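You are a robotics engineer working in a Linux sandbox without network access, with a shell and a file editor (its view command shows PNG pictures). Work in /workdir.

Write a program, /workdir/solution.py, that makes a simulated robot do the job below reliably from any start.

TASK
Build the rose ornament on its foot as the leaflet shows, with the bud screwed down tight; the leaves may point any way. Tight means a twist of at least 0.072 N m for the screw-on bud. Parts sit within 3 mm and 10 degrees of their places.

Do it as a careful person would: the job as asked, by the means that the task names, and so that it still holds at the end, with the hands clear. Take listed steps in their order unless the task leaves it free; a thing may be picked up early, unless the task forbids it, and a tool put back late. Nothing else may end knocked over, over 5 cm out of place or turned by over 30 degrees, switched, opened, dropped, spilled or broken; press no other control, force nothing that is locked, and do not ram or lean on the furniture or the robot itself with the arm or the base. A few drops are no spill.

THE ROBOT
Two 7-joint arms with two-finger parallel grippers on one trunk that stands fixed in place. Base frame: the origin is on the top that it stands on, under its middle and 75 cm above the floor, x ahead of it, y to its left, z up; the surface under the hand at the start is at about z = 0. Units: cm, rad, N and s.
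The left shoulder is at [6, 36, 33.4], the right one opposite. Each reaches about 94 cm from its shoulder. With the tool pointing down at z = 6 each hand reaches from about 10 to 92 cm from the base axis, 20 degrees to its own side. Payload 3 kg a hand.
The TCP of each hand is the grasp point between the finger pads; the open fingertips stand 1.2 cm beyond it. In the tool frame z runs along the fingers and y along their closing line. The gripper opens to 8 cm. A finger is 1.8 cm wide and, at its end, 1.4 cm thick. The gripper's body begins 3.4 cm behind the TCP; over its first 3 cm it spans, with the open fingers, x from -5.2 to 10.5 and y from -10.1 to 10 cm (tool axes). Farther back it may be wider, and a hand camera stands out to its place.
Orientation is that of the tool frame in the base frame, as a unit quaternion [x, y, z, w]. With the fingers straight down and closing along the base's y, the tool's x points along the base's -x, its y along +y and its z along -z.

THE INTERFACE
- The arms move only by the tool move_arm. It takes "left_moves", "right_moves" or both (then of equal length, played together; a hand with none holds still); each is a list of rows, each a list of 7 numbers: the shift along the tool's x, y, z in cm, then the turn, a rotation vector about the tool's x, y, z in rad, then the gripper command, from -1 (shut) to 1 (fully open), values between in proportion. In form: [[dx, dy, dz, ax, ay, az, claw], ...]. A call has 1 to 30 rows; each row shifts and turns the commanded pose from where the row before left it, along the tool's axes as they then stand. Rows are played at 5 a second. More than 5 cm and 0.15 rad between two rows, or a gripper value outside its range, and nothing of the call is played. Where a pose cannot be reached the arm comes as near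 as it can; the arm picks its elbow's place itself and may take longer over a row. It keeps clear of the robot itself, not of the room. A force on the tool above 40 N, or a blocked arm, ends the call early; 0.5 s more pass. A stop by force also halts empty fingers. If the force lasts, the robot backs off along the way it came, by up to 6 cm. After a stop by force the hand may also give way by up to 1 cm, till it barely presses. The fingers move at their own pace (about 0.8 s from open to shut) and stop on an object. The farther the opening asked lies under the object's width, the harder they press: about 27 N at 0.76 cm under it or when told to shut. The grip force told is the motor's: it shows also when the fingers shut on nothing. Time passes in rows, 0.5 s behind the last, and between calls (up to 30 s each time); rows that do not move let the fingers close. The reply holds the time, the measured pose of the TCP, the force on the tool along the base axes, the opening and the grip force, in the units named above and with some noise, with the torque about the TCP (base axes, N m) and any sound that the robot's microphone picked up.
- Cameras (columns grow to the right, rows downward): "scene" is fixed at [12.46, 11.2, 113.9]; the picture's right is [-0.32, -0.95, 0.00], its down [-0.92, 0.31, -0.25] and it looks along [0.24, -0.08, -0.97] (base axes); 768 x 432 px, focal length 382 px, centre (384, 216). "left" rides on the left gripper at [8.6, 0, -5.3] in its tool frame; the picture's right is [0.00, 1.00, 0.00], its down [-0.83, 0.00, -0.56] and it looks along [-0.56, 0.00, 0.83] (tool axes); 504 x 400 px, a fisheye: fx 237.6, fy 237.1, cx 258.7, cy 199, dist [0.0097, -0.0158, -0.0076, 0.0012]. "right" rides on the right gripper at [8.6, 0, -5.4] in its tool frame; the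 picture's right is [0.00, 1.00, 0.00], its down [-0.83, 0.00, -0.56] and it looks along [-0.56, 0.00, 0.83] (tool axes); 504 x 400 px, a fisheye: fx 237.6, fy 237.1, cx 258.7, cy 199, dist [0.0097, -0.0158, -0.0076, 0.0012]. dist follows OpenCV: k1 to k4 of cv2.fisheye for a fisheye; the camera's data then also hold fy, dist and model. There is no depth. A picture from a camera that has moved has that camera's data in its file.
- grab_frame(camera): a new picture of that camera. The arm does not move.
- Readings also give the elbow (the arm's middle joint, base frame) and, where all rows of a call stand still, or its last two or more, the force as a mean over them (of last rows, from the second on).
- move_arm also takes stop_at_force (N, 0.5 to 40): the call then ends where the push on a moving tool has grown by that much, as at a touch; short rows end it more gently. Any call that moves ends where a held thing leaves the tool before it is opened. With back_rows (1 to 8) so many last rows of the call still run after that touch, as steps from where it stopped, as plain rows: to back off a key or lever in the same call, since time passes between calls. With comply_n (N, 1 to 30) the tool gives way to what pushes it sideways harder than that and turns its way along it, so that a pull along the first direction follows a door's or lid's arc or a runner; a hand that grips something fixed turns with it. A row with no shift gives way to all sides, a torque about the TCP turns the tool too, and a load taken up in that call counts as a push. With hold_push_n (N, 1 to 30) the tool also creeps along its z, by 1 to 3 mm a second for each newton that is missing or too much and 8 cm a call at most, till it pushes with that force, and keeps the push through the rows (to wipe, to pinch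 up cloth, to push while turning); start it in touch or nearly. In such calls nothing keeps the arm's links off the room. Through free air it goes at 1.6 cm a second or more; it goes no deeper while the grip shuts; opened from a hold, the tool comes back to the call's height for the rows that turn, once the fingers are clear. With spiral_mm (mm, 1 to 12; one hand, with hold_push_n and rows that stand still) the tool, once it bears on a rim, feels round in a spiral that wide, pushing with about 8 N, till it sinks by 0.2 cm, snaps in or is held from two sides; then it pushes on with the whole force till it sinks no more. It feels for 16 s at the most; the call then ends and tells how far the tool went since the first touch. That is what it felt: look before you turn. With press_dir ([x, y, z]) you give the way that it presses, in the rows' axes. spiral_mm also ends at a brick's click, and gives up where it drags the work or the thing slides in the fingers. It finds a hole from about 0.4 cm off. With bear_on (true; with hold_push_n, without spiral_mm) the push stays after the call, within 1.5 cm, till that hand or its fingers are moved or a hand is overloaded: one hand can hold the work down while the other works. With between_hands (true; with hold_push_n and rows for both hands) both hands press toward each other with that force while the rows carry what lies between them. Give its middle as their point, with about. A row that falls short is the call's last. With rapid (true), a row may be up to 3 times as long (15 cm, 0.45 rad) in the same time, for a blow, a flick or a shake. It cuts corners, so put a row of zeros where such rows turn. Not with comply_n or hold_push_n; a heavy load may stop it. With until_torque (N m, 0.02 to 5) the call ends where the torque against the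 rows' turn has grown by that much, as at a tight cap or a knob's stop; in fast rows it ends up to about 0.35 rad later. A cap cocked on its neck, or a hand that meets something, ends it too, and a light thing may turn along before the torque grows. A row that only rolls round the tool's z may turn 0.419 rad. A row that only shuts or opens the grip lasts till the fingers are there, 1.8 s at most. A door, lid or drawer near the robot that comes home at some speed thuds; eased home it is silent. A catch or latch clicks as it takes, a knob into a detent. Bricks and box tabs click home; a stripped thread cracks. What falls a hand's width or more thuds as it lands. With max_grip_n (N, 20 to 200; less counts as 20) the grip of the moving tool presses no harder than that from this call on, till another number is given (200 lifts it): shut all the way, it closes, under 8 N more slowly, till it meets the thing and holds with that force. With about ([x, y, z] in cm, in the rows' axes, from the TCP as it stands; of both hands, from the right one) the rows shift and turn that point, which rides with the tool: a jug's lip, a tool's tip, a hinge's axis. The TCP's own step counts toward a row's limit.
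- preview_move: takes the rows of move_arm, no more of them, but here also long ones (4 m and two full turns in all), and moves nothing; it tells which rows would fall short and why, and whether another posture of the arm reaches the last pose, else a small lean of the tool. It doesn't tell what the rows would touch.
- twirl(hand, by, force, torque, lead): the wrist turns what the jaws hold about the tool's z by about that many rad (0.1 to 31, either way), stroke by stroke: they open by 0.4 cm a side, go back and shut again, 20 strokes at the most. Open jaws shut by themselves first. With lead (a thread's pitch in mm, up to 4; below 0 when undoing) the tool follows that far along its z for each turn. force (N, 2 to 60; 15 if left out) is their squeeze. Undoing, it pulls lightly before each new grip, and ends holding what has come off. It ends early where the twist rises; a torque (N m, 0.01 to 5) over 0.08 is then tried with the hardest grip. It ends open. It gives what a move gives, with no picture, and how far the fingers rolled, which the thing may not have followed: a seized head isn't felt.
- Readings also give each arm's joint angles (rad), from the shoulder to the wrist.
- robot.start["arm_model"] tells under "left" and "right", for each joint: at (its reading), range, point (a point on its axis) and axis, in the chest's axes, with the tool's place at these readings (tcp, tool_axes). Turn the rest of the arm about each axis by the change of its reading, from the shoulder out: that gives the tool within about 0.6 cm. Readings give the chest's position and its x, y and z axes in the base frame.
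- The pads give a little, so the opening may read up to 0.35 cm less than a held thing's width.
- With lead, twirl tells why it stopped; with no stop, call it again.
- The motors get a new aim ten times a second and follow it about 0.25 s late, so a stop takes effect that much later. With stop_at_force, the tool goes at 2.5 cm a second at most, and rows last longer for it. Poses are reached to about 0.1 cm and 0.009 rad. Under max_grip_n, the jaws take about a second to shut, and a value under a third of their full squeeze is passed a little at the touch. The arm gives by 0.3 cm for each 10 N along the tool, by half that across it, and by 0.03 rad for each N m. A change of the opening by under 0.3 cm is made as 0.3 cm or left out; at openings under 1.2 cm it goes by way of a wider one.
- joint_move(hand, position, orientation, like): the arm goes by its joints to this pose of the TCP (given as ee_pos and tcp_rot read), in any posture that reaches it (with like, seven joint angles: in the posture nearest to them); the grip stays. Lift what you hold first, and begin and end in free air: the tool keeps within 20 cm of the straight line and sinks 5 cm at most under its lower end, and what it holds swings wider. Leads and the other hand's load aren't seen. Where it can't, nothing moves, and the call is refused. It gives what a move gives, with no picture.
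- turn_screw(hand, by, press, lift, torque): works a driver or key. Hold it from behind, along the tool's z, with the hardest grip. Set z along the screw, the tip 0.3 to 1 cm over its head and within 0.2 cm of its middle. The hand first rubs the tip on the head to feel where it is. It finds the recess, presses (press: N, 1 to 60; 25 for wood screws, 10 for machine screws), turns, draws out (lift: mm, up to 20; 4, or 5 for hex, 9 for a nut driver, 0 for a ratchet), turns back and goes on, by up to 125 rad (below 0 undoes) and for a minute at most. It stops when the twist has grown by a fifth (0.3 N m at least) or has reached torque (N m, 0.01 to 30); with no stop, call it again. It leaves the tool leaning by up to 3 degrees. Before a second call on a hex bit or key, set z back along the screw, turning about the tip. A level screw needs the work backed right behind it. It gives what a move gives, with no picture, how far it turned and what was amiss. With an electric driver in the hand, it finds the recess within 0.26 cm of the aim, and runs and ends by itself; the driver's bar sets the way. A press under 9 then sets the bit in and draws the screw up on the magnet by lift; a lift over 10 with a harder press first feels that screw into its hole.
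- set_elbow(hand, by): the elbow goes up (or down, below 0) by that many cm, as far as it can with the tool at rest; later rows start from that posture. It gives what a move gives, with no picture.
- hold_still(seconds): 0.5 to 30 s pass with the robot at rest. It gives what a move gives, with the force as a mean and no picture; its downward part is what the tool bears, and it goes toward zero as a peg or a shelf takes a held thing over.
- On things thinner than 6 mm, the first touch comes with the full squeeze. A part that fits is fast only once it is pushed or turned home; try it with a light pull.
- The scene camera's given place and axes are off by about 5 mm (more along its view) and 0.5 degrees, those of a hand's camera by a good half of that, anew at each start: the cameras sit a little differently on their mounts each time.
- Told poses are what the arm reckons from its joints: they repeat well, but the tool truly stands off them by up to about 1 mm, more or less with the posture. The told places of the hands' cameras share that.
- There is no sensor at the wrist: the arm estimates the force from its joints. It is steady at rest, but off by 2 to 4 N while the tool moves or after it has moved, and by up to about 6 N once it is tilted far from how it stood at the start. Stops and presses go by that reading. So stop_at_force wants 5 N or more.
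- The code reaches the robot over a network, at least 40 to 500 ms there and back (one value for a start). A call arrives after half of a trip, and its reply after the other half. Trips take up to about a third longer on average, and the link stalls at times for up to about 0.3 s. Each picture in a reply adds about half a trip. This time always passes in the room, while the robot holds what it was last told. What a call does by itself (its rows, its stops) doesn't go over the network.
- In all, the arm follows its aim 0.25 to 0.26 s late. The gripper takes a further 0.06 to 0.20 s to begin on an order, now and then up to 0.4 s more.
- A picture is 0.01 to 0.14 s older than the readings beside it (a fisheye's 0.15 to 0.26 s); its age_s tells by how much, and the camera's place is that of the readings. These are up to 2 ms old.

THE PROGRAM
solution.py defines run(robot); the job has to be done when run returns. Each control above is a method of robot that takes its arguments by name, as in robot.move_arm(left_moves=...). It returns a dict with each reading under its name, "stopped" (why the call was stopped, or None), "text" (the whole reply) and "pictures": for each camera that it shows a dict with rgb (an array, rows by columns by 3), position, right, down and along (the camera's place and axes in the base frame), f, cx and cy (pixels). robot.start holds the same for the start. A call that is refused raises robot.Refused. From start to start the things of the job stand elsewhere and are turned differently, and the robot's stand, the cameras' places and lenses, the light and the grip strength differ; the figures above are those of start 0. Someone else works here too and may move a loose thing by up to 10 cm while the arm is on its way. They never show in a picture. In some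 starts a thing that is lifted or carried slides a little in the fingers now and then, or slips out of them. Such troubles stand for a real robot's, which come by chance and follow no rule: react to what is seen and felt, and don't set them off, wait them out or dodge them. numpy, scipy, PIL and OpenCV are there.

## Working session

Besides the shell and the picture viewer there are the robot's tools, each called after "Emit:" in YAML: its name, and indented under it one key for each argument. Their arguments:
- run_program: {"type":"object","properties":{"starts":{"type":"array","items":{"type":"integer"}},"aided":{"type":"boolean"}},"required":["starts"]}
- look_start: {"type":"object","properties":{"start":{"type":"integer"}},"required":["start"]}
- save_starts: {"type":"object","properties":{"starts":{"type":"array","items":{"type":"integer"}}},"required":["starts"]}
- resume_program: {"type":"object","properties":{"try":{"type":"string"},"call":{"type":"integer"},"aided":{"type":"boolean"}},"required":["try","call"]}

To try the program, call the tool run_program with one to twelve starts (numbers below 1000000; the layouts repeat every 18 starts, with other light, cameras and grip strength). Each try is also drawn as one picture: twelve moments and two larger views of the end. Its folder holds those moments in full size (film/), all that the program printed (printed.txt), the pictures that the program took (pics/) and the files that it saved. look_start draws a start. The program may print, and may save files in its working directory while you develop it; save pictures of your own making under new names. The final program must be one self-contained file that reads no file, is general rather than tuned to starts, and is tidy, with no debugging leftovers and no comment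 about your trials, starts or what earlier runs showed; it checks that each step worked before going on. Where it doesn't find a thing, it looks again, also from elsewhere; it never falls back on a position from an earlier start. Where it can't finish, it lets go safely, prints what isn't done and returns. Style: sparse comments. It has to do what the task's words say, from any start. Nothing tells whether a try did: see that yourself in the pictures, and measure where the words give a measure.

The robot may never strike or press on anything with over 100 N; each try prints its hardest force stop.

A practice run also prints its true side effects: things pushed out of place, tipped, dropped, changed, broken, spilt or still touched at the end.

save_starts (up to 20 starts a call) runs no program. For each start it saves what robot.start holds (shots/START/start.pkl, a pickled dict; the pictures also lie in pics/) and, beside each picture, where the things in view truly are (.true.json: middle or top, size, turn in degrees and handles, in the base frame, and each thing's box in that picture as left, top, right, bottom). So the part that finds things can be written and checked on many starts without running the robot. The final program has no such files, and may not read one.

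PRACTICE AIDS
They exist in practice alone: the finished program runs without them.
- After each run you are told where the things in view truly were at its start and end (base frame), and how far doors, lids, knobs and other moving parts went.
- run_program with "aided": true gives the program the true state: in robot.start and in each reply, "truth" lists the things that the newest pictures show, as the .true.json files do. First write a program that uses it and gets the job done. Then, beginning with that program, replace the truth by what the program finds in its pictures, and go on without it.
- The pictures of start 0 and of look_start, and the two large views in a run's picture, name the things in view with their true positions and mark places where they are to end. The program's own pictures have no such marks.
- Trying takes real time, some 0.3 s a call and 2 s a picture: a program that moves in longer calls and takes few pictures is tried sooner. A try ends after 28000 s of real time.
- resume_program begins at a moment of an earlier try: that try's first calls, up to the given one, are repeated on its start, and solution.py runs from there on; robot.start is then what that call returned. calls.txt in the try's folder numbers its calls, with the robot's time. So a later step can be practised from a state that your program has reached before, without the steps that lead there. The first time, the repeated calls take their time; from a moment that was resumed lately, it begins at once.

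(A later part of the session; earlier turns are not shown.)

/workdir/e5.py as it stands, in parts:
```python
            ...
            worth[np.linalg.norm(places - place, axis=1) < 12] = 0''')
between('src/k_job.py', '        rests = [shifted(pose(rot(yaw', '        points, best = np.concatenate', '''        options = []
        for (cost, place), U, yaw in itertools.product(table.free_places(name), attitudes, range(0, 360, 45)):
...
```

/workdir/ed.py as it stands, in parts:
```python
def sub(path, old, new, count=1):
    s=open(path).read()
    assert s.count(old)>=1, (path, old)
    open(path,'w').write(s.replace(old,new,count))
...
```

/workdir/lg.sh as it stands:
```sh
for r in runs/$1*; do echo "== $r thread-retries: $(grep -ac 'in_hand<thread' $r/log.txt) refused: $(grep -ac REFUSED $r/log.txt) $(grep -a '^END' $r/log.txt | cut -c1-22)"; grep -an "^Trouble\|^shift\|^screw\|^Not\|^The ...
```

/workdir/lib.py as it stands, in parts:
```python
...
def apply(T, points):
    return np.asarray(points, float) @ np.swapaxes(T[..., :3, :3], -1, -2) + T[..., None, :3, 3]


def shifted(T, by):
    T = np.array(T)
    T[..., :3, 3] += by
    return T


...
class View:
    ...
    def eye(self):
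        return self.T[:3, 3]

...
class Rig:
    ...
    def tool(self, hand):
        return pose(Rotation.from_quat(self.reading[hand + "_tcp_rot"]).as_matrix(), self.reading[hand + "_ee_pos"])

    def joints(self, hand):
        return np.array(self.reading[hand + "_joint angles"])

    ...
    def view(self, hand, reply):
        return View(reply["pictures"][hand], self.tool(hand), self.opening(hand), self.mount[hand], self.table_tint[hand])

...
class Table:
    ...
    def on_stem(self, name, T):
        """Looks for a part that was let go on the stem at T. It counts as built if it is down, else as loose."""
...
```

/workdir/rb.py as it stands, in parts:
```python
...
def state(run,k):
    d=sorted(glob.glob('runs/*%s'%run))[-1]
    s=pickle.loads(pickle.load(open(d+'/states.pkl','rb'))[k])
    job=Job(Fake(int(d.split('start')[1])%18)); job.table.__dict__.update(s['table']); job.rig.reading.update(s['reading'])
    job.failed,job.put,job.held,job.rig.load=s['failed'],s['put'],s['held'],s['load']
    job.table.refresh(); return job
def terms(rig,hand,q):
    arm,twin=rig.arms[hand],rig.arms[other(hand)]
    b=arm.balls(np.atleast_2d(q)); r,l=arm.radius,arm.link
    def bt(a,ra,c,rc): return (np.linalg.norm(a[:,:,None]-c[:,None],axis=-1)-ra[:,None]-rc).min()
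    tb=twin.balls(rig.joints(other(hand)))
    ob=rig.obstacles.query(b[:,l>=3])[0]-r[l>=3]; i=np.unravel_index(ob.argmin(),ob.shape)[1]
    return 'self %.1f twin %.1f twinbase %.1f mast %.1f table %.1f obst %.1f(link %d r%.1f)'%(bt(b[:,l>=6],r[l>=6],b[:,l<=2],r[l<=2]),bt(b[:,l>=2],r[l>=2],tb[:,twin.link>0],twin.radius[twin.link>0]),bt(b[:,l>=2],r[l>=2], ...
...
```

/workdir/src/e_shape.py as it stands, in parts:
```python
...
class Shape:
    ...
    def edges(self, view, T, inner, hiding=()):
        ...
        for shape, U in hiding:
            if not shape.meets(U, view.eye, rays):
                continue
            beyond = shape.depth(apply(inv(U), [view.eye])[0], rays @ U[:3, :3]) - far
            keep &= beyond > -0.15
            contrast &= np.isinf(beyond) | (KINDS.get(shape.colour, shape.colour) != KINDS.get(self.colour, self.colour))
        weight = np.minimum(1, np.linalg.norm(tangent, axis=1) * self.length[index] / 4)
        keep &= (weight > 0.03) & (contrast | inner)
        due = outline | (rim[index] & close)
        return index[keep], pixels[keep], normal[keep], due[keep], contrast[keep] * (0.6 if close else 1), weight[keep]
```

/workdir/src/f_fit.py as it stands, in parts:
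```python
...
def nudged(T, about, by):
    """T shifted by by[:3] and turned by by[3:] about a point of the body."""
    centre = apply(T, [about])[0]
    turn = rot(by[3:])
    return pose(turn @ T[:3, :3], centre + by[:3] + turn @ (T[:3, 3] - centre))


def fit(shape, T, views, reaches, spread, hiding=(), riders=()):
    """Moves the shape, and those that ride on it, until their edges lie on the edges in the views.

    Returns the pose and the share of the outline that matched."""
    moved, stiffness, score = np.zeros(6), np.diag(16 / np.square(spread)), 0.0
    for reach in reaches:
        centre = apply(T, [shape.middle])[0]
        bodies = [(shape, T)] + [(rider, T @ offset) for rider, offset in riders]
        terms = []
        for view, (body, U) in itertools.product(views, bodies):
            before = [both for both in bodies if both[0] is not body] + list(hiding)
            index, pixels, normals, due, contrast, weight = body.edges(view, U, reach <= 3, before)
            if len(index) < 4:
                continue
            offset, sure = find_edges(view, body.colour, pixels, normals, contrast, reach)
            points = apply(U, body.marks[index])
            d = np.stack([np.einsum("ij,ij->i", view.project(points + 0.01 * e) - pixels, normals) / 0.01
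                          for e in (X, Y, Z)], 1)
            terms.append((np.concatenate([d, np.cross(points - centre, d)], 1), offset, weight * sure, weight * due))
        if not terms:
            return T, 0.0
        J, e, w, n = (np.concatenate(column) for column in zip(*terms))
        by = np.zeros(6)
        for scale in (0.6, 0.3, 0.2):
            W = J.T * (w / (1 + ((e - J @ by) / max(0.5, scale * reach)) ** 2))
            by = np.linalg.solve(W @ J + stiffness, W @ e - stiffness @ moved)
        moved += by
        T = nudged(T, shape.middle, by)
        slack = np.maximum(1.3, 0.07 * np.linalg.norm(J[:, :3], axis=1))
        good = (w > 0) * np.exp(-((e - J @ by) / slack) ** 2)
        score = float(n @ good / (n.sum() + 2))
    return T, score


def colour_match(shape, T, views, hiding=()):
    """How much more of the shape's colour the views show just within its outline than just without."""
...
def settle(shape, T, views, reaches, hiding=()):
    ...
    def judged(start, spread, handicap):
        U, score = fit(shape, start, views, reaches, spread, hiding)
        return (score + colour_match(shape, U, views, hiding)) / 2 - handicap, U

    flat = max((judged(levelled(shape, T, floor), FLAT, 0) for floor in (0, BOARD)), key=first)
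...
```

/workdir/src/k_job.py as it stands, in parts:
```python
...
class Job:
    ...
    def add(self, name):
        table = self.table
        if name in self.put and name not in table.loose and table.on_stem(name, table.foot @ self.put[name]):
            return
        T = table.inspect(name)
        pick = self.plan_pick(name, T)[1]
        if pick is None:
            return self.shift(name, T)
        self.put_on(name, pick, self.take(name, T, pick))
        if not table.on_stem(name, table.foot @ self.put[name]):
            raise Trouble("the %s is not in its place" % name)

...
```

```bash
cd /workdir && ./mk.sh && cat lib.py x_dev.py > solution.py && cat dv.py rb.py t21.py && ./lg.sh 026
```

```text
import pickle,sys,glob
from lib import *
from PIL import Image
np.set_printoptions(precision=2, suppress=True, linewidth=200)
def load(run):
    run=sorted(glob.glob('runs/*%s'%run))[-1]
    V,F=pickle.load(open(run+'/dev.pkl','rb'))
    for d in V:
        v=View.__new__(View); v.__dict__.update(d['view']); v.smooth=cv2.GaussianBlur(v.rgb.astype(np.float32),(0,0),0.6); v._masks={}; d['view']=v
    return V,F
def overlay(view,items,centre=None,half=None,n=380,inner=True):
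    if centre is None:
        M=np.array([[-n/400,0,n/2+n/400*252],[0,-n/400,n]]); k=1
    else:
        c=view.project(centre); h=half/np.linalg.norm(centre-view.eye)*view.focal[0]*1.05
        k=n/(2*h); M=np.array([[-k,0,n/2+k*c[0]],[0,-k,n/2+k*c[1]]])
    im=cv2.warpAffine(view.rgb,M,(n,n),flags=cv2.INTER_CUBIC)
    for sh,T in items:
        idx,px,nr,out,con,w=sh.edges(view,T,inner,[i for i in items if i[0] is not sh])
        for p,o in zip(px@M[:,:2].T+M[:,2],out):
            cv2.circle(im,(int(p[0]*16),int(p[1]*16)),12,(255,255,0) if o else (0,255,255),-1,cv2.LINE_AA,4)
    return im
def sheet(ims,path='m0.png',cols=4):
    ims=list(ims); 
    while len(ims)%cols and len(ims)>cols: ims.append(ims[0]*0)
    Image.fromarray(np.vstack([np.hstack(ims[i:i+cols]) for i in range(0,len(ims),cols)])).save(path)
if __name__=='__main__':
    V,F=load(sys.argv[1]); ims=[]
    for a in sys.argv[2:]:
        if a[0]=='v': ims.append(overlay(V[int(a[1:])]['view'],[])); continue
        who,name,T,ids,sc=F[int(a)]
        sh=SHAPES[name]
        for i in ids:
            if i<0: continue
            if name=='foot': ims.append(overlay(V[i]['view'],[(sh,T),(SHAPES['stem'],T)]))
            else: ims.append(overlay(V[i]['view'],[(sh,T)],middle_of(name,T),sh.radius*1.15+0.7))
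    sheet(ims)
from dv import *
from t_plan import Fake
def rebuild(run, layout, k):
    """State of the job after survey number k of that run (parts built as the fits tell)."""
    V,F=load(run)
    job=Job(Fake(layout)); t=job.table
    idx=[i for i,d in enumerate(V) if d['who'].startswith('survey')]
    groups=np.split(idx,np.flatnonzero(np.diff(idx)>1)+1)
    g=groups[k]; g=g[-8:]
    last=g[-1]
    foot=None
    for who,name,T,ids,sc in F:
        if ids and max(ids)<=last+3 and min(ids)>=0:
            if name=='foot' and 'measure' in who: foot=T
    t.foot=pose(rot(yaw_of(foot)*Z),foot[:3,3]*[1,1,0])
    best={}
    for who,name,T,ids,sc in F:
        if ids and max(ids)<=last and who.startswith('on_stem') and sc>best.get(name,0.6):
            best[name]=sc; t.built[name]=at_height(inv(t.foot)@T,SEAT[name])
    s=Survey([V[i]['view'] for i in g])
    t.loose=s.find([n for n in SEAT if n not in t.built],t.ornament(),[])
    c=s.clutter(t.points()[::3]); bases=np.array([a.shoulder[:2] for a in job.rig.arms.values()])
    t.clutter=c[np.linalg.norm(c[:,None,:2]-bases,axis=-1).min(1)>11]; t.uneven=s.uneven()
    for h in HANDS: job.rig.reading[h+'_joint angles']=list(job.rig.rest(h,0))
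    t.refresh()
    return job,V,F,len(groups)
def topmap(job,path='m0.png',extra=()):
    t=job.table; im=np.full((90*6,160*6,3),255,np.uint8)
    def px(p): return (int((80-p[1])*6),int((84-p[0])*6))
    for p in t.uneven: cv2.circle(im,px(p),2,(220,220,160),-1)
    for p in t.clutter[np.argsort(t.clutter[:,2])]: cv2.circle(im,px(p),3,(int(200-p[2]*6),)*3,-1)
    for p in t.points(): cv2.circle(im,px(p),1,(255,0,0),-1)
    for p in extra: cv2.circle(im,px(p),6,(0,0,255),2)
    Image.fromarray(im).save(path)

def state(run,k):
    d=sorted(glob.glob('runs/*%s'%run))[-1]
    s=pickle.loads(pickle.load(open(d+'/states.pkl','rb'))[k])
    job=Job(Fake(int(d.split('start')[1])%18)); job.table.__dict__.update(s['table']); job.rig.reading.update(s['reading'])
    job.failed,job.put,job.held,job.rig.load=s['failed'],s['put'],s['held'],s['load']
    job.table.refresh(); return job
def terms(rig,hand,q):
    arm,twin=rig.arms[hand],rig.arms[other(hand)]
    b=arm.balls(np.atleast_2d(q)); r,l=arm.radius,arm.link
    def bt(a,ra,c,rc): return (np.linalg.norm(a[:,:,None]-c[:,None],axis=-1)-ra[:,None]-rc).min()
    tb=twin.balls(rig.joints(other(hand)))
    ob=rig.obstacles.query(b[:,l>=3])[0]-r[l>=3]; i=np.unravel_index(ob.argmin(),ob.shape)[1]
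    return 'self %.1f twin %.1f twinbase %.1f mast %.1f table %.1f obst %.1f(link %d r%.1f)'%(bt(b[:,l>=6],r[l>=6],b[:,l<=2],r[l<=2]),bt(b[:,l>=2],r[l>=2],tb[:,twin.link>0],twin.radius[twin.link>0]),bt(b[:,l>=2],r[l>=2],tb[:,twin.link==0],twin.radius[twin.link==0]),bt(b[:,l>=2],r[l>=2],MAST[None],np.full(len(MAST),5.)),(b[:,l>=3,2]-r[l>=3]).min(),ob.min(),l[l>=3][i],r[l>=3][i])
def why(job,name,T):
    rig,table=job.rig,job.table
    lowest=apply(T,SHAPES[name].points)[:,2].min(); floor=BOARD if lowest>0.5 else 0
    parts,clutter=table.points(without=name)[::2],table.clutter
    C=Counter(); tools=[]; kinds=[]
    for U,g in itertools.product(same_poses(name,T),GRASPS[name]):
        tool=U@g.tool
        if tool[2,2]>-0.5: C['flat']+=1; continue
        back=max(0,floor+0.3-hand_bottom(tool,g.opening))/-tool[2,2]
        if back>(0.75 if g.width>1 else 0.3): C['floor']+=1; continue
        tool=backed(tool,back); near=backed(tool,NEAR)
        way=np.array([tool,backed(tool,NEAR/2),near]+[shifted(P,z*Z) for P in (tool,near) for z in (3,7,12)])
        if hand_gap(way,g.opening,parts).min()<=0.2: C['parts']+=1; continue
        if hand_gap(way[:3],g.opening,clutter).min()+0.5<=0.2: C['clutter']+=1; continue
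        tools.append(tool); kinds.append(g.kind)
    print(name,T[:3,3],T[:3,2],dict(C),len(tools),'left')
    if not tools: return
    tools=np.array(tools)
    for h in HANDS:
        near=backed(tools,NEAR); hover=at_height(near,15*np.ones(len(tools)))
        q,f=rig.arms[h].postures(hover)
        passed,good=rig.follow(h,q,[(hover+near)/2,near,tools,at_height(tools,hover[:,2,3])])
        c1=rig.clearance(h,q,alone=True); c2=rig.clearance(h,passed[:,2],True,True)
        print(' ',h,'ik',f.sum(),'follow',(f&good).sum(),'hover ok',(f&good&(c1>0.5)).sum(),'low ok',(f&good&(c2>0.3)).sum())
        sc=np.where(f&good,np.minimum(c1,c2),-99)
        for i in np.argsort(-sc)[:2]:
            if sc[i]>-99: print('    ',kinds[i],'%.1f %.1f'%(c1[i],c2[i]),terms(rig,h,q[i]))
from rb import *
from t_plan import *
from multiprocessing import Pool
ref=state('026_start55',2).table.clutter
ref=ref[(ref[:,1]<-44)|(ref[:,0]>43)]
def poses(T):
    out={}
    for n,t in T.items():
        if n not in TRUE or TRUE[n]=='foot': continue
        name=TRUE[n]; sh=SHAPES[name]; c=np.array(t['centre'],float)
        if t['tilt']<8: out[name]=pose(rot((t['yaw']+18*(sh.fold==5))*DEG*Z),[c[0],c[1],t['foot_top_z'][0]])
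        elif t['tilt']>75 and sh.fold==0: out[name]=lying(name,c,(t['yaw']-90)*DEG)
        else: out[name]=pose(rot((t['yaw']+18*(sh.fold==5))*DEG*Z),[c[0],c[1],0.9]); t['odd']=1
    return out
def one(s):
    job,T=world(s,'long sleeve'); t=job.table; t.clutter=ref
    t.loose={n:[(0,P)] for n,P in poses(T).items()}; t.refresh(); out='%d lamp %s:'%(s,T.get('nail lamp',{}).get('centre'))
    names=list(SEAT)
    if np.linalg.norm(t.from_stem('bud',t.loose['bud'][0][1]))<HEMMED: names=['bud']+names[:-1]
    for n in names:
        if n not in t.loose: out+=' %s unseen'%n; continue
        P=job.pickings(n,t.loose[n][0][1])
        if not P or P[0][0]>3: out+=' | %s %s'%(n,'%.1f(%d)'%(P[0][0],len(P)) if P else 'NONE')
        if not P:
            t0=time.time()
            try: p=job.plan_drag(n,t.loose[n][0][1]); W=t.loose[n][0][1]@p.grasp.tool; out+=' drag %s by %s z %s y %s lift %s %.0fs'%(p.hand,p.grasp.kind,W[:3,2],W[:3,1],p.lift,time.time()-t0)
            except Trouble as e: out+=' '+str(e)
        del t.loose[n]; t.refresh()
    return out
if __name__=='__main__':
    with Pool(2) as P:
        for r in P.imap(one,[int(a) for a in sys.argv[1:]] or range(18)): print(r)
== runs/026_start55 thread-retries: 0 refused: 0 END t=0 cpu 93 {'foot'
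6:Trouble: the foot is not where it was seen
29:shift ['leaf collar']  t=0 call 145 cpu 28
31:Trouble: there is no way to grip the leaf collar
41:shift ['leaf collar']  t=0 call 197 cpu 39
43:Trouble: there is no way to grip the leaf collar
53:shift ['leaf collar']  t=0 call 246 cpu 49
55:Trouble: there is no way to grip the leaf collar
65:shift ['leaf collar']  t=0 call 297 cpu 60
67:Trouble: there is no way to grip the leaf collar
77:shift ['leaf collar']  t=0 call 344 cpu 71
79:Trouble: there is no way to grip the leaf collar
89:shift ['leaf collar']  t=0 call 393 cpu 82
91:Trouble: there is no way to grip the leaf collar
101:shift ['leaf collar']  t=0 call 446 cpu 93
103:Trouble: there is no way to grip the leaf collar
115:    if len(DEV['states']) > MAXT + 1: raise RuntimeError('too many troubles')
117:RuntimeError: too many troubles
== runs/026_start56 thread-retries: 0 refused: 0 END t=1030 cpu 83 {'fo
9:shift ['bud']  t=0 call 52 cpu 14
11:Trouble: there is no way to grip the bud
21:shift ['bud']  t=0 call 110 cpu 26
145:shift ['bud']  t=0 call 391 cpu 63
173:screw []  t=0 call 445 cpu 82
185:The rose is built and its bud is tight.
== runs/026_start57 thread-retries: 0 refused: 0 END t=1444 cpu 118 {'f
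8:Trouble: the long sleeve is not where it was seen
26:  call 126 move_arm play<jaws<let_go<put_on [21.87  1.07 14.43] w3.8  ['heard: thud']
158:Trouble: the leaf collar is not in its place
233:Trouble: the left arm was stopped: stopped (left hand): the held thing left the tool; the commanded pose is now the measured one
273:Trouble: the right hand did not get there: stopped in row 5 (right hand): the held thing left the tool; the commanded pose is now the me
327:screw []  t=0 call 608 cpu 108
333:Trouble: the right hand did not get there: None
335:Trouble: the right hand did not get there: None
348:screw []  t=0 call 660 cpu 116
358:The rose is built and its bud is tight.
== runs/026_start58 thread-retries: 2 refused: 0 
9:shift ['bud']  t=0 call 54 cpu 13
57:Trouble: the short sleeve is not where it was seen
70:Trouble: the short sleeve is not where it was seen
83:shift ['short sleeve']  t=0 call 268 cpu 51
85:Trouble: there is no way to grip the short sleeve
94:Trouble: the short sleeve is not where it was seen
== runs/026_start59 thread-retries: 0 refused: 0 END t=0 cpu 121 {'foot
9:shift ['bud']  t=0 call 51 cpu 16
23:shift ['long sleeve']  t=0 call 86 cpu 26
25:Trouble: there is no way to grip the long sleeve
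34:shift ['long sleeve']  t=0 call 142 cpu 39
36:Trouble: there is no way to grip the long sleeve
46:Trouble: the long sleeve is not where it was seen
55:shift ['long sleeve']  t=0 call 245 cpu 63
57:Trouble: there is no way to grip the long sleeve
66:shift ['long sleeve']  t=0 call 300 cpu 77
68:Trouble: there is no way to grip the long sleeve
78:Trouble: the long sleeve is not where it was seen
87:shift ['long sleeve']  t=0 call 397 cpu 100
89:Trouble: there is no way to grip the long sleeve
103:shift ['long sleeve']  t=0 call 482 cpu 120
105:Trouble: there is no way to grip the long sleeve
117:    if len(DEV['states']) > MAXT + 1: raise RuntimeError('too many troubles')
119:RuntimeError: too many troubles
== runs/026_start61 thread-retries: 4 refused: 0 END t=1416 cpu 114 {'f
45:shift ['short sleeve']  t=0 call 123 cpu 24
47:Trouble: there is no way to grip the short sleeve
89:Trouble: the short sleeve is not in its place
104:Trouble: the short sleeve is not where it was seen
119:Trouble: the short sleeve is not where it was seen
167:shift ['medium cup']  t=0 call 421 cpu 81
169:Trouble: there is no way to grip the medium cup
187:shift ['medium cup']  t=0 call 464 cpu 91
189:Trouble: there is no way to grip the medium cup
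266:screw []  t=0 call 632 cpu 113
279:The rose is built and its bud is tight.
```

```bash
cd /workdir && sed -n 36,125p runs/026_start61/log.txt | cut -c1-170
```

```text
   fit#24 on_stem<add leaf collar v[22] 0.19 moved 0.11/2.8 err [ 0.    0.26 -0.12] tilt 0/0
   fit#25 on_stem<add leaf collar v[22] 0.19 moved 0.11/3.8 err [ 0.    0.26 -0.13] tilt 0/0
   fit#26 on_stem<add leaf collar v[22] 0.16 moved 0.10/1.3 err [ 0.    0.26 -0.12] tilt 0/0
add ['short sleeve']  t=0 call 114 cpu 22
   fit#27 best_rest<inspect short sleeve v[23, 24] 0.82 moved 0.42/6.4 err [ 0.05  0.09 -0.22] tilt 84/90
   fit#28 best_rest<inspect short sleeve v[23, 24] 0.67 moved 0.84/42.5 err [ 0.13  0.13 -0.13] tilt 101/90
   fit#29 best_rest<inspect short sleeve v[23, 24] 0.39 moved 0.72/2.4 err [0.04 0.04 0.73] tilt 91/90
   fit#30 best_rest<inspect short sleeve v[23, 24] 0.73 moved 0.79/43.2 err [ 0.23  0.1  -0.22] tilt 87/90
   fit#31 best_rest<inspect short sleeve v[23, 24] 0.46 moved 0.91/16.7 err [ 0.06  0.2  -0.65] tilt 17/90
shift ['short sleeve']  t=0 call 123 cpu 24
plan_shift ['short sleeve']  t=0 call 123 cpu 24
Trouble: there is no way to grip the short sleeve
recover []  t=0 call 123 cpu 24
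survey []  t=0 call 123 cpu 24
   fit#32 fit_ornament<find_foot foot v[25, 29, 26, 30] 0.76 moved 0.28/0.0 err [-0.03 -0.03  0.  ] tilt 0/0 dyaw -0
   fit#33 fit_ornament<find_foot foot v[25, 29, 30, 26] 0.76 moved 0.04/0.0 err [-0.03 -0.02  0.  ] tilt 0/0 dyaw -0
   fit#34 fit_ornament<find_foot foot v[30, 29, 31, 32] 0.21 moved 0.21/0.0 err [-27.42 -29.49   0.  ] tilt 0/0 dyaw 0
   fit#35 fit_ornament<measure_foot foot v[33, 34, 35] 0.76 moved 0.08/0.0 err [-0.1   0.01  0.  ] tilt 0/0 dyaw 0
   fit#36 fit_ornament<measure_foot foot v[33, 34, 35] 0.75 moved 0.01/0.0 err [-0.1   0.02  0.  ] tilt 0/0 dyaw -2
add ['short sleeve']  t=0 call 167 cpu 36
   fit#37 best_rest<inspect short sleeve v[36, 37] 0.92 moved 0.07/0.7 err [-0.04  0.    0.04] tilt 90/90
   fit#38 best_rest<inspect short sleeve v[36, 37] 0.91 moved 0.92/45.9 err [-0.03 -0.    0.12] tilt 91/90
   fit#39 best_rest<inspect short sleeve v[36, 37] 0.42 moved 0.90/3.1 err [ 0.05 -0.01  0.94] tilt 90/90
   fit#40 best_rest<inspect short sleeve v[36, 37] 0.91 moved 0.84/44.3 err [-0.03  0.    0.12] tilt 89/90
   fit#41 best_rest<inspect short sleeve v[36, 37] 0.42 moved 0.33/19.4 err [-0.05 -0.18 -0.25] tilt 14/90
take short sleeve: left kind (1.5, 70) hover 15 q [ 1.18  0.68 -0.02  1.59 -0.45  0.8   1.54]
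   fit#42 take<add short sleeve v[38] 0.77 moved 0.16/0.7 err [-0.2  -0.03  0.03] tilt 90/90
  call 191 move_arm play<jaws<take<add [ 39.03 -28.23   1.73] F[0.2, -2.5, 0.4] M[0.23, 0.19, 0.18] w2.23  []
   fit#43 in_hand<take short sleeve v[39] 0.81 moved 0.07/0.2 err [-0.23  0.02 -0.01] tilt 90/90
   fit#44 in_hand<take short sleeve v[39] 0.89 moved 0.10/1.4 err [-0.21  0.02 -0.03] tilt 89/90
   fit#45 in_hand<put_on short sleeve v[40] 0.88 moved 0.03/0.1 err [0.02 0.01 0.2 ] tilt 0/179
   fit#46 in_hand<put_on short sleeve v[40] 0.89 moved 0.12/0.5 err [-0.01  0.02  0.1 ] tilt 1/179
   fit#47 fit_ornament<track_foot foot v[40] 0.71 moved 0.06/0.0 err [-0.1   0.07  0.  ] tilt 0/0 dyaw -2
thread ['left', 'short sleeve']  t=363 call 200 cpu 38
   fit#48 fit_ornament<track_foot foot v[41] 0.81 moved 0.35/0.0 err [ 0.33  0.16 -0.  ] tilt 0/0 dyaw -2
   fit#49 on_stem<add short sleeve v[41] 0.48 moved 0.04/1.1 err [ 0.14  0.11 -0.1 ] tilt 0/180
   fit#50 fit_ornament<track_foot foot v[42] 0.80 moved 0.27/0.0 err [-0.04  0.3  -0.  ] tilt 0/0 dyaw -2
   fit#51 on_stem<add short sleeve v[41, 42] 0.53 moved 0.07/1.0 err [ 0.1   0.16 -0.13] tilt 0/180
   fit#52 fit_ornament<track_foot foot v[43] 0.69 moved 0.32/0.0 err [-0.21  0.01 -0.  ] tilt 0/0 dyaw -2
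   fit#53 on_stem<add short sleeve v[41, 42, 43] 0.49 moved 0.11/0.1 err [-0.01  0.08 -0.18] tilt 0/180
   fit#54 on_stem<add short sleeve v[41, 42, 43] 0.33 moved 0.08/0.7 err [-0.    0.09  0.71] tilt 0/180
   fit#55 on_stem<add short sleeve v[41, 42, 43] 0.29 moved 0.23/0.3 err [-0.01  0.09  1.1 ] tilt 0/180
   fit#56 on_stem<add short sleeve v[41, 42, 43] 0.18 moved 0.08/0.5 err [-0.01  0.09  1.95] tilt 0/180
   fit#57 on_stem<add short sleeve v[41, 42, 43] 0.11 moved 0.35/0.0 err [-0.    0.1   2.38] tilt 0/180
   fit#58 on_stem<add short sleeve v[41, 42, 43] 0.03 moved 0.00/0.0 err [-0.    0.1   3.43] tilt 0/180
   fit#59 on_stem<add short sleeve v[41, 42, 43] 0.00 moved 0.14/0.0 err [-0.    0.1   4.27] tilt 0/180
   fit#60 on_stem<add short sleeve v[41, 42, 43] 0.00 moved 0.06/0.1 err [-0.    0.1   4.77] tilt 0/180
   fit#61 on_stem<add short sleeve v[41, 42, 43] 0.00 moved 0.04/0.0 err [-0.01  0.1   5.57] tilt 0/180
   fit#62 on_stem<add short sleeve v[41, 42, 43] 0.00 moved 0.01/0.0 err [-0.    0.09  6.22] tilt 0/180
   fit#63 on_stem<add short sleeve v[41, 42, 43] 0.00 moved 0.00/0.0 err [-0.01  0.1   6.93] tilt 0/180
   fit#64 on_stem<add short sleeve v[41, 42, 43] 0.33 moved 0.04/0.3 err [-0.    0.09  7.67] tilt 0/180
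   fit#65 on_stem<add short sleeve v[41, 42, 43] 0.30 moved 0.01/0.2 err [-0.01  0.09  8.32] tilt 0/180
   fit#66 on_stem<add short sleeve v[41, 42, 43] 0.34 moved 0.01/0.3 err [-0.    0.09  9.02] tilt 0/180
Trouble: the short sleeve is not in its place
recover []  t=0 call 216 cpu 40
survey []  t=0 call 216 cpu 40
   fit#67 fit_ornament<find_foot foot v[44, 47, 45, 48] 0.76 moved 0.10/0.0 err [ 0.02 -0.    0.  ] tilt 0/0 dyaw -2
   fit#68 fit_ornament<find_foot foot v[44, 47, 45, 48] 0.75 moved 0.32/0.0 err [ 0.02 -0.01  0.  ] tilt 0/0 dyaw -2
   fit#69 fit_ornament<find_foot foot v[48, 49, 47, 44] 0.18 moved 0.17/0.0 err [-27.58 -29.75   0.  ] tilt 0/0 dyaw -2
   fit#70 fit_ornament<find_foot foot v[48, 49, 47, 44] 0.26 moved 0.36/0.0 err [-25.03 -31.34   0.  ] tilt 0/0 dyaw -2
   fit#71 fit_ornament<measure_foot foot v[50, 51, 52] 0.72 moved 0.02/0.0 err [0.   0.01 0.  ] tilt 0/0 dyaw -2
   fit#72 fit_ornament<measure_foot foot v[50, 51, 52] 0.72 moved 0.00/0.0 err [0.01 0.01 0.  ] tilt 0/0 dyaw -3
add ['short sleeve']  t=0 call 253 cpu 52
   fit#73 best_rest<inspect short sleeve v[53, 54] 0.36 moved 1.27/8.6 err [-8.03 58.99 -9.74] tilt 82/180
   fit#74 best_rest<inspect short sleeve v[53, 54] 0.33 moved 1.09/18.8 err [-8.51 59.12 -9.3 ] tilt 75/180
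   fit#75 best_rest<inspect short sleeve v[53, 54] 0.32 moved 1.01/25.6 err [-8.5  58.99 -9.53] tilt 84/180
   fit#76 best_rest<inspect short sleeve v[53, 54] 0.31 moved 1.30/27.3 err [-8.04 58.89 -9.62] tilt 80/180
   fit#77 best_rest<inspect short sleeve v[53, 54] 0.33 moved 1.58/11.4 err [ -8.12  58.67 -10.1 ] tilt 11/180
Trouble: the short sleeve is not where it was seen
recover []  t=0 call 263 cpu 54
survey []  t=0 call 263 cpu 54
   fit#78 fit_ornament<find_foot foot v[57, 58, 55, 56] 0.72 moved 0.12/0.0 err [0.11 0.07 0.  ] tilt 0/0 dyaw -3
   fit#79 fit_ornament<find_foot foot v[57, 58, 55, 56] 0.72 moved 0.07/0.0 err [0.11 0.07 0.  ] tilt 0/0 dyaw -3
   fit#80 fit_ornament<find_foot foot v[58, 57, 56] 0.09 moved 0.10/0.0 err [-27.4  -29.57  -0.  ] tilt 0/0 dyaw -3
   fit#81 fit_ornament<find_foot foot v[58, 57] 0.10 moved 0.53/0.0 err [ -0.2  -52.62   0.  ] tilt 0/0 dyaw -3
   fit#82 fit_ornament<measure_foot foot v[59, 60, 61] 0.70 moved 0.15/0.0 err [-0.02 -0.02  0.  ] tilt 0/0 dyaw -3
   fit#83 fit_ornament<measure_foot foot v[59, 60, 61] 0.70 moved 0.02/0.0 err [-0.01 -0.    0.  ] tilt 0/0 dyaw 1
add ['short sleeve']  t=0 call 294 cpu 60
   fit#84 best_rest<inspect short sleeve v[62, 63] 0.28 moved 0.77/9.2 err [ 1.59 59.35 -9.65] tilt 100/180
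   fit#85 best_rest<inspect short sleeve v[62, 63] 0.40 moved 0.31/22.7 err [ 1.75 59.61 -9.2 ] tilt 113/180
   fit#86 best_rest<inspect short sleeve v[62, 63] 0.28 moved 0.37/13.6 err [ 1.67 59.38 -8.76] tilt 90/180
   fit#87 best_rest<inspect short sleeve v[62, 63] 0.24 moved 0.49/26.8 err [ 1.9  58.91 -8.3 ] tilt 75/180
   fit#88 best_rest<inspect short sleeve v[62, 63] 0.34 moved 0.48/34.7 err [ 2.09 59.32 -9.52] tilt 27/180
Trouble: the short sleeve is not where it was seen
recover []  t=0 call 305 cpu 61
survey []  t=0 call 305 cpu 61
   fit#89 fit_ornament<find_foot foot v[64, 68, 65, 69] 0.78 moved 0.05/0.0 err [ 0.02 -0.05  0.  ] tilt 0/0 dyaw 1
   fit#90 fit_ornament<find_foot foot v[64, 68, 65, 69] 0.78 moved 0.09/0.0 err [ 0.02 -0.05  0.  ] tilt 0/0 dyaw 1
   fit#91 fit_ornament<find_foot foot v[69, 70, 68, 64] 0.21 moved 0.38/0.0 err [-27.36 -29.87   0.  ] tilt 0/0 dyaw 1
   fit#92 fit_ornament<find_foot foot v[69, 70, 68, 66] 0.22 moved 0.28/0.0 err [-28.53 -32.25   0.  ] tilt 0/0 dyaw 1
```

```bash
cd /workdir && python3 dv.py 026_start61 27 37 53 73
```

```text
(no output)
```

View /workdir/m0.png

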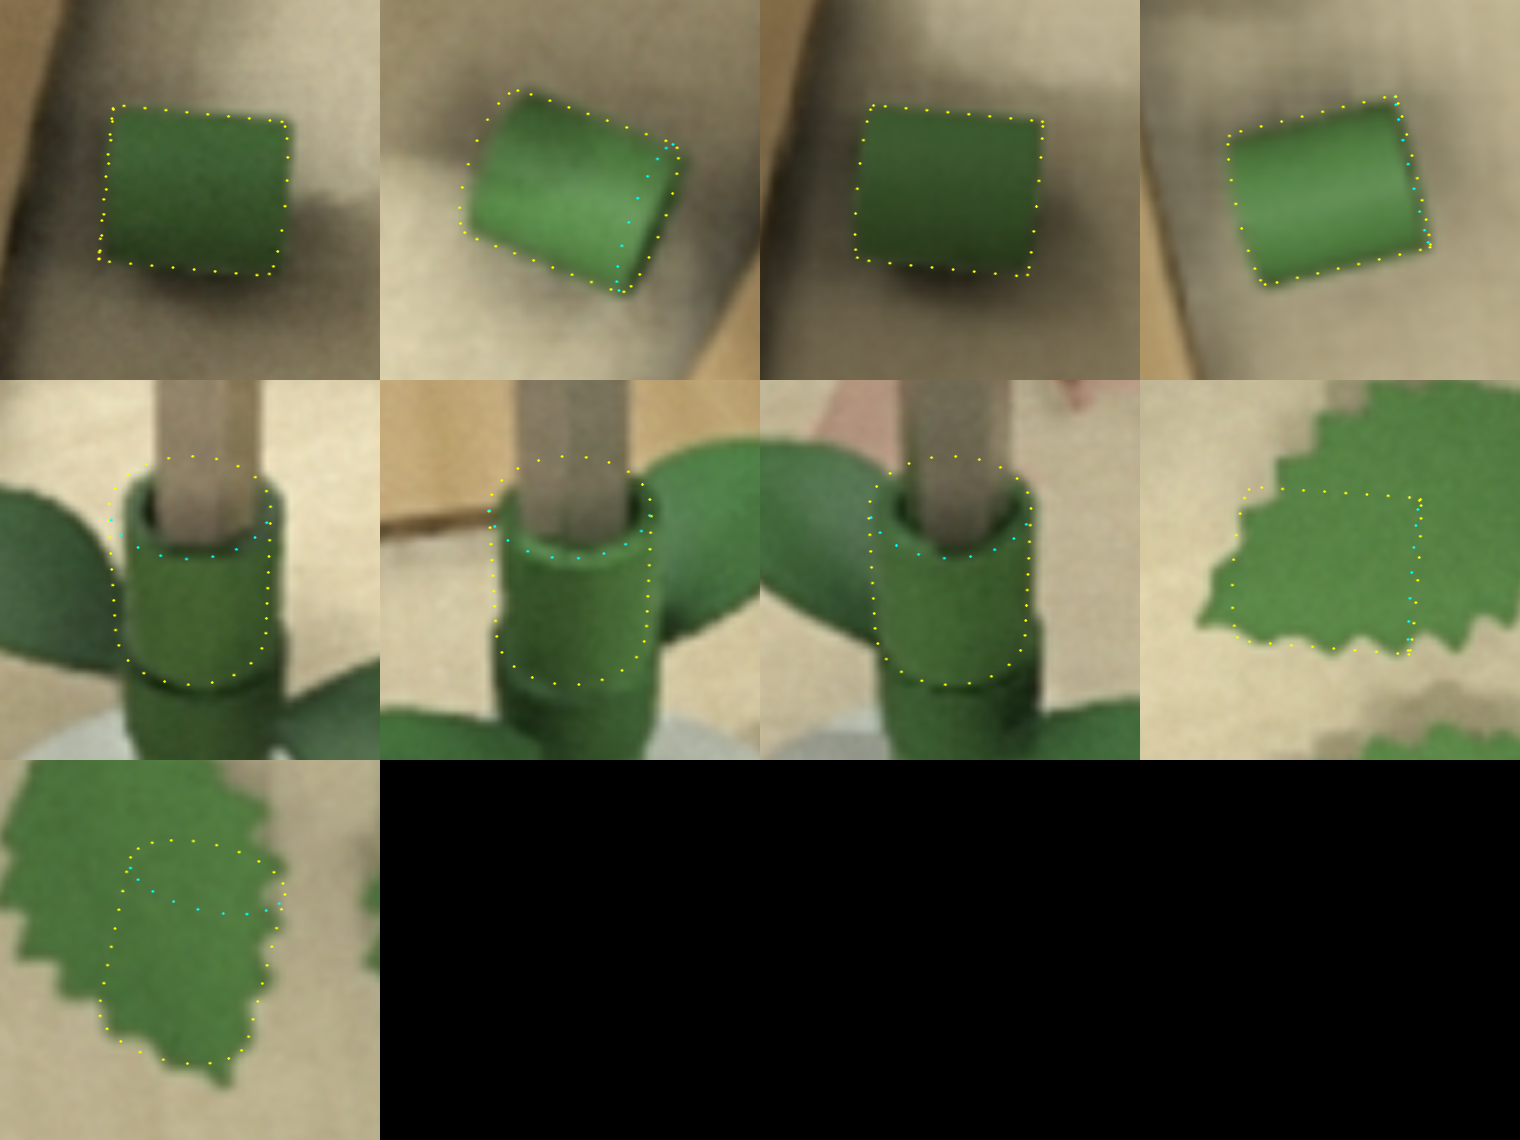

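```bash
cd /workdir && sed -n '4,9p;24,34p' runs/026_start57/log.txt | cut -c1-150; echo ...; sed -n '27,158p' runs/026_start57/log.txt | grep -a "fit#" | sort -k6 -r | awk '{print}' | grep -a "leaf" | sort -t']' -k2 -r | head -6 | cut -c1-150; sed -n '326,358p' runs/026_start57/log.txt | cut -c1-220;  sed -n '2,7p' runs/026_start55/log.txt | cut -c1-150
```

```text
   fit#1 fit_ornament<measure_foot foot v[8, 9, 10] 0.66 moved 0.15/0.0 err [ 0.05 -0.03 -0.  ] tilt 0/0 dyaw 5
   fit#2 fit_ornament<measure_foot foot v[8, 9, 10] 0.70 moved 0.03/0.0 err [ 0.07 -0.05 -0.  ] tilt 0/0 dyaw -0
add ['long sleeve']  t=0 call 43 cpu 15
   fit#3 best_rest<inspect long sleeve v[11, 12] 0.30 moved 1.03/29.4 err [-14.59  30.66  -2.33] tilt 79/0
Trouble: the long sleeve is not where it was seen
recover []  t=0 call 54 cpu 16
   fit#14 fit_ornament<track_foot foot v[28] 0.78 moved 0.06/0.0 err [ 0.13 -0.07 -0.  ] tilt 0/0 dyaw -1
thread ['right', 'long sleeve']  t=216 call 123 cpu 31
  call 126 move_arm play<jaws<let_go<put_on [21.87  1.07 14.43] F[-1.4, 0.9, -1.8] M[0.0, -0.17, 0.11] w3.8  ['heard: thud']
   fit#15 fit_ornament<track_foot foot v[29] 0.82 moved 0.12/0.0 err [0.01 0.05 0.  ] tilt 0/0 dyaw -1
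   fit#16 on_stem<add long sleeve v[29] 0.87 moved 0.02/0.5 err [ 0.06  0.07 -0.01] tilt 0/0
add ['leaf collar']  t=0 call 130 cpu 32
survey []  t=0 call 130 cpu 32
   fit#17 fit_ornament<find_foot foot v[31, 34, 30, 33] 0.79 moved 0.15/0.0 err [-0.04 -0.13 -0.  ] tilt 0/0 dyaw -1
   fit#18 fit_ornament<find_foot foot v[31, 34, 30, 33] 0.79 moved 0.27/0.0 err [-0.04 -0.13 -0.  ] tilt 0/0 dyaw -1
   fit#19 fit_ornament<measure_foot foot v[36, 37, 38] 0.66 moved 0.13/0.0 err [ 0.04 -0.02 -0.  ] tilt 0/0 dyaw -1
   fit#20 fit_ornament<measure_foot foot v[36, 37, 38] 0.67 moved 0.02/0.0 err [ 0.05 -0.01 -0.  ] tilt 0/0 dyaw -1
...
   fit#21 best_rest<inspect leaf collar v[39, 40] 0.84 moved 0.19/2.5 err [ 0.03  0.03 -0.04] tilt 79/79
   fit#26 in_hand<take leaf collar v[42] 0.83 moved 0.04/1.1 err [ 0.01 -0.06 -0.02] tilt 78/78
   fit#28 in_hand<put_on leaf collar v[43] 0.81 moved 0.05/1.0 err [ 0.06  0.1  -0.08] tilt 1/1
   fit#25 in_hand<take leaf collar v[42] 0.80 moved 0.02/0.3 err [ 0.05 -0.05 -0.03] tilt 79/78
   fit#27 in_hand<put_on leaf collar v[43] 0.79 moved 0.03/0.2 err [ 0.08  0.14 -0.09] tilt 0/1
   fit#24 take<add leaf collar v[41] 0.76 moved 0.08/0.2 err [-0.   -0.04 -0.04] tilt 79/79
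   fit#264 on_stem<add bud v[115] 0.79 moved 0.05/0.7 err [0.02 0.08 0.  ] tilt 0/0
screw []  t=0 call 608 cpu 108
   fit#265 fit_ornament<track_foot foot v[116] 0.76 moved 0.12/0.0 err [ 0.12  0.02 -0.  ] tilt 0/0 dyaw -0
  call 615 twirl screw<step<run<run [28.86 -0.19 21.75] F[0.2, -0.6, -0.8] M[0.23, 0.03, -0.08] w4.71  ['fingers rolled: 13.998']
  call 616 twirl screw<step<run<run [28.97 -0.28 21.53] F[0.8, -0.4, -1.5] M[0.06, -0.04, -0.12] w4.71  ['fingers rolled: 13.998']
  call 617 twirl screw<step<run<run [28.99 -0.23 21.23] F[-0.3, -0.5, -0.7] M[0.21, 0.13, -0.09] w4.6  ['fingers rolled: 7.714']
  call 618 twirl screw<step<run<run [28.97 -0.21 21.15] F[0.7, -0.9, -0.3] M[0.15, 0.14, 0.03] w4.6 the twist at the wrist rose to the torque asked for ['fingers rolled: 1.449']
Trouble: the right hand did not get there: None
recover []  t=1320 call 620 cpu 108
Trouble: the right hand did not get there: None
recover []  t=1321 call 621 cpu 108
survey []  t=1321 call 621 cpu 108
   fit#266 fit_ornament<find_foot foot v[117, 120, 121, 118] 0.67 moved 0.11/0.0 err [-0.08  0.06 -0.  ] tilt 0/0 dyaw 1
   fit#267 fit_ornament<find_foot foot v[120, 117, 121, 118] 0.67 moved 0.19/0.0 err [-0.09  0.05 -0.  ] tilt 0/0 dyaw 1
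   fit#268 fit_ornament<find_foot foot v[121, 120, 122, 119] 0.15 moved 0.22/0.0 err [-26.9 -29.9  -0. ] tilt 0/0 dyaw 1
   fit#269 fit_ornament<measure_foot foot v[123, 124, 125] 0.62 moved 0.09/0.0 err [ 0.    0.04 -0.  ] tilt 0/0 dyaw 1
   fit#270 fit_ornament<measure_foot foot v[123, 124, 125] 0.44 moved 0.03/2.9 err [0.03 0.03 0.  ] tilt 0/0 dyaw -32
   fit#271 fit_ornament<measure_foot foot v[123, 124, 125] 0.48 moved 0.01/6.4 err [0.01 0.04 0.  ] tilt 0/0 dyaw -17
   fit#272 fit_ornament<measure_foot foot v[123, 124, 125] 0.61 moved 0.03/10.3 err [0.03 0.04 0.  ] tilt 0/0 dyaw -1
   fit#273 fit_ornament<measure_foot foot v[123, 124, 125] 0.62 moved 0.02/0.9 err [0.03 0.04 0.  ] tilt 0/0 dyaw -0
   fit#274 fit_ornament<measure_foot foot v[123, 124, 125] 0.60 moved 0.03/11.2 err [ 0.03  0.03 -0.  ] tilt 0/0 dyaw 2
   fit#275 fit_ornament<measure_foot foot v[123, 124, 125] 0.45 moved 0.03/2.3 err [ 0.03  0.04 -0.  ] tilt 0/0 dyaw 22
screw []  t=0 call 660 cpu 116
   fit#276 fit_ornament<track_foot foot v[126] 0.68 moved 0.04/0.0 err [0.07 0.03 0.  ] tilt 0/0 dyaw -0
  call 667 twirl screw<step<run<run [28.97 -0.19 21.9 ] F[0.4, -0.8, 0.5] M[0.21, 0.11, -0.18] w4.52 the twist at the wrist rose to the torque asked for ['fingers rolled: 0.017']
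  call 669 move_arm play<jaws<tighten<screw [28.95 -0.28 21.39] F[-0.2, -0.9, 0.0] M[0.12, 0.1, 0.02] w3.0  []
  call 671 move_arm play<tighten<screw<step [29.11 -0.12 21.31] F[-0.5, -2.6, 0.2] M[0.4, 0.08, -0.04] w3.0 stopped in row 14 (right hand): the torque grew by the amount asked; the commanded pose is now the measured on [
  call 674 move_arm play<jaws<tighten<screw [29.07 -0.24 21.38] F[1.6, -1.4, -0.6] M[0.28, 0.18, -0.23] w3.0  []
  call 676 move_arm play<tighten<screw<step [29.07 -0.23 21.36] F[-1.2, -2.9, -0.6] M[0.38, 0.19, -0.2] w3.0 stopped in row 2 (right hand): the torque grew by the amount asked; the commanded pose is now the measured one 
   fit#277 fit_ornament<track_foot foot v[127] 0.68 moved 0.18/0.0 err [ 0.06 -0.03  0.  ] tilt 0/0 dyaw 2
   fit#278 on_stem<screw bud v[127] 0.68 moved 0.03/1.2 err [ 0.   -0.12  0.02] tilt 0/0
   fit#279 on_stem<screw bud v[127] 0.65 moved 0.67/1.3 err [ 0.01 -0.13  0.08] tilt 0/0
The rose is built and its bud is tight.
survey []  t=3 call 2 cpu 0
   fit#0 fit_ornament<find_foot foot v[4, 5, 0, 1] 0.80 moved 0.16/0.0 err [-0.07  0.04 -0.  ] tilt 0/0 dyaw -15
   fit#1 fit_ornament<measure_foot foot v[8, 9, 10] 0.26 moved 0.23/0.0 err [ 5.96 -2.33 -0.  ] tilt 0/0 dyaw -15
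   fit#2 fit_ornament<measure_foot foot v[8, 9, 10] 0.29 moved 0.06/0.0 err [ 5.99 -2.28 -0.  ] tilt 0/0 dyaw 3
Trouble: the foot is not where it was seen
recover []  t=0 call 43 cpu 13
```

```bash
cd /workdir && sed -n '35,158p' runs/026_start57/log.txt | grep -a "on_stem\|track\|thread\|call" | awk '{ if ($0 ~ /on_stem/) { for(i=1;i<=NF;i++) if ($i=="moved" && $(i-1)>0.4) print } else print }' | cut -c1-150 | head -30; sed -n '617,622p' runs/026_start57/calls.txt | cut -c1-300; ls runs/026_start57 | head; python3 - <<'E'
import pickle
from lib import *
from rb import *
j=state('026_start57',4); print(j.rig.joints('right'), j.rig.arms['right'].low, j.rig.arms['right'].high, j.rig.tool('right'))
E
```

```text
  call 192 move_arm play<jaws<take<add [40.3  -8.94  2.02] F[-1.3, -1.1, -0.3] M[-0.12, -0.11, 0.03] w0.57  []
   fit#29 fit_ornament<track_foot foot v[43] 0.82 moved 0.22/0.0 err [ 0.27 -0.02 -0.  ] tilt 0/0 dyaw -1
thread ['left', 'leaf collar']  t=362 call 201 cpu 47
   fit#30 fit_ornament<track_foot foot v[44] 0.24 moved 0.33/0.0 err [-6.96  1.41  0.  ] tilt 0/0 dyaw 6
   fit#37 fit_ornament<track_foot foot v[45] 0.24 moved 1.04/0.0 err [-7.61  0.33  0.  ] tilt 0/0 dyaw 6
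   fit#44 fit_ornament<track_foot foot v[46] 0.24 moved 0.03/0.0 err [-6.86  1.08 -0.  ] tilt 0/0 dyaw 6
617 1300.3 s twirl
618 1316.3 s twirl
619 1318.7 s move_arm
620 1319.7 s move_arm
621 1320.6 s move_arm
622 1322.7 s joint_move
calls.txt
dev.pkl
film
film.png
log.txt
pics
printed.txt
solution.py
states.pkl
[ 1.16  0.56 -0.01  1.74 -0.07  1.03 -1.85] [-2.86 -1.73 -2.86  0.1  -2.86 -0.58 -3.65] [2.86 1.73 2.86 3.04 2.86 3.12 2.08] [[ 1.   -0.09 -0.02 32.18]
 [-0.09 -0.97 -0.21 20.59]
 [ 0.    0.21 -0.98 13.98]
 [ 0.    0.    0.    1.  ]]
```

```bash
cd /workdir && python3 - <<'E'
from rb import *
for k in (5,6):
    j=state('026_start57',k); print(j.rig.joints('right'), j.rig.tool('right')[:3].ravel())
E
grep -n "def jaws" -A4 src/d_rig.py; ls runs/026_start57/film; cat runs/026_start57/printed.txt | head
```

```text
[-0.46 -1.09  1.39  2.5   1.12  1.32  2.07] [ 0.29  0.96 -0.02 28.93  0.96 -0.29 -0.02 -0.24 -0.03 -0.01 -1.   21.19]
[-0.46 -1.09  1.39  2.5   1.12  1.32  2.07] [ 0.29  0.96 -0.02 28.93  0.96 -0.29 -0.02 -0.24 -0.03 -0.01 -1.   21.19]
81:    def jaws(self, hand, opening, **options):
82-        self.claw[hand] = float(np.clip(opening / 4 - 1, -1, 1))
83-        self.play(hand, [[0] * 6 + [self.claw[hand]]], **options)
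84-        return self.opening(hand)
85-
00_0s.png
01_34s.png
02_88s.png
03_131s.png
04_224s.png
05_322s.png
06_495s.png
07_681s.png
08_842s.png
09_985s.png
10_1300s.png
11_1445s.png
```

```bash
cd /workdir && cat ed.py && python3 - <<'E'
from ed import *
sub('src/f_fit.py','''    Returns the pose and the share of the outline that matched."""
    moved, stiffness, score = np.zeros(6), np.diag(16 / np.square(spread)), 0.0
''','''    Several views may each be off by a little. Returns the pose and the share of the outline that matched."""
    moved, score = np.zeros(6 + 2 * len(views)), 0.0
    stiffness = np.diag(16 / np.square([*spread, *[0.1 if len(views) > 1 else 1e-3] * 2 * len(views)]))
''')
sub('src/f_fit.py','''        for view, (body, U) in itertools.product(views, bodies):''','''        for (k, view), (body, U) in itertools.product(enumerate(views), bodies):''')
sub('src/f_fit.py','''            terms.append((np.concatenate([d, np.cross(points - centre, d)], 1), offset, weight * sure, weight * due))
''','''            slip = np.kron(np.eye(len(views))[k], d @ view.T[:3, :2])
            terms.append((np.concatenate([d, np.cross(points - centre, d), slip], 1), offset, weight * sure, weight * due))
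''')
sub('src/f_fit.py','''        by = np.zeros(6)
''','''        by = np.zeros_like(moved)
''')
sub('src/f_fit.py','''        moved += by
        T = nudged(T, shape.middle, by)
''','''        moved[:6] += by[:6]
        T = nudged(T, shape.middle, by[:6])
''')
sub('src/f_fit.py','''        return (score + colour_match(shape, U, views, hiding)) / 2 - handicap, U
''','''        sunk = max(0, -apply(U, shape.points)[:, 2].min())
        return (score + colour_match(shape, U, views, hiding)) / 2 - handicap - 0.2 * sunk, shifted(U, sunk * Z)
''')
sub('src/e_shape.py','''        due = outline | (rim[index] & close)
''','''        due = (outline | (rim[index] & close)) * np.where(contrast | close, 1, 0.4)
''')
sub('src/k_job.py','''        if name in self.put and name not in table.loose and table.on_stem(name, table.foot @ self.put[name]):
            return
''','''        if name in self.put:
            elsewhere = dict(table.loose)
            if table.on_stem(name, table.foot @ self.put.pop(name)):
                return
            table.loose = elsewhere | table.loose
''')
E
grep -n "self.put" src/k_job.py
```

```text
def sub(path, old, new, count=1):
    s=open(path).read()
    assert s.count(old)>=1, (path, old)
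    open(path,'w').write(s.replace(old,new,count))
def between(path, a, b, new):
    s=open(path).read(); i=s.index(a); j=s.index(b,i) if b else len(s)
    open(path,'w').write(s[:i]+new+s[j:])
17:        self.failed, self.put = [], {}
310:        self.put[name] = at_height(turn, SEAT[name])
349:        if name in self.put:
351:            if table.on_stem(name, table.foot @ self.put.pop(name)):
358:        self.put_on(name, pick, self.take(name, T, pick))
359:        if not table.on_stem(name, table.foot @ self.put[name]):
393:        if not (table.on_stem("bud", table.foot @ self.put["bud"]) and table.built["bud"][2, 3] < SEAT["bud"] + 0.25 and tight):
```

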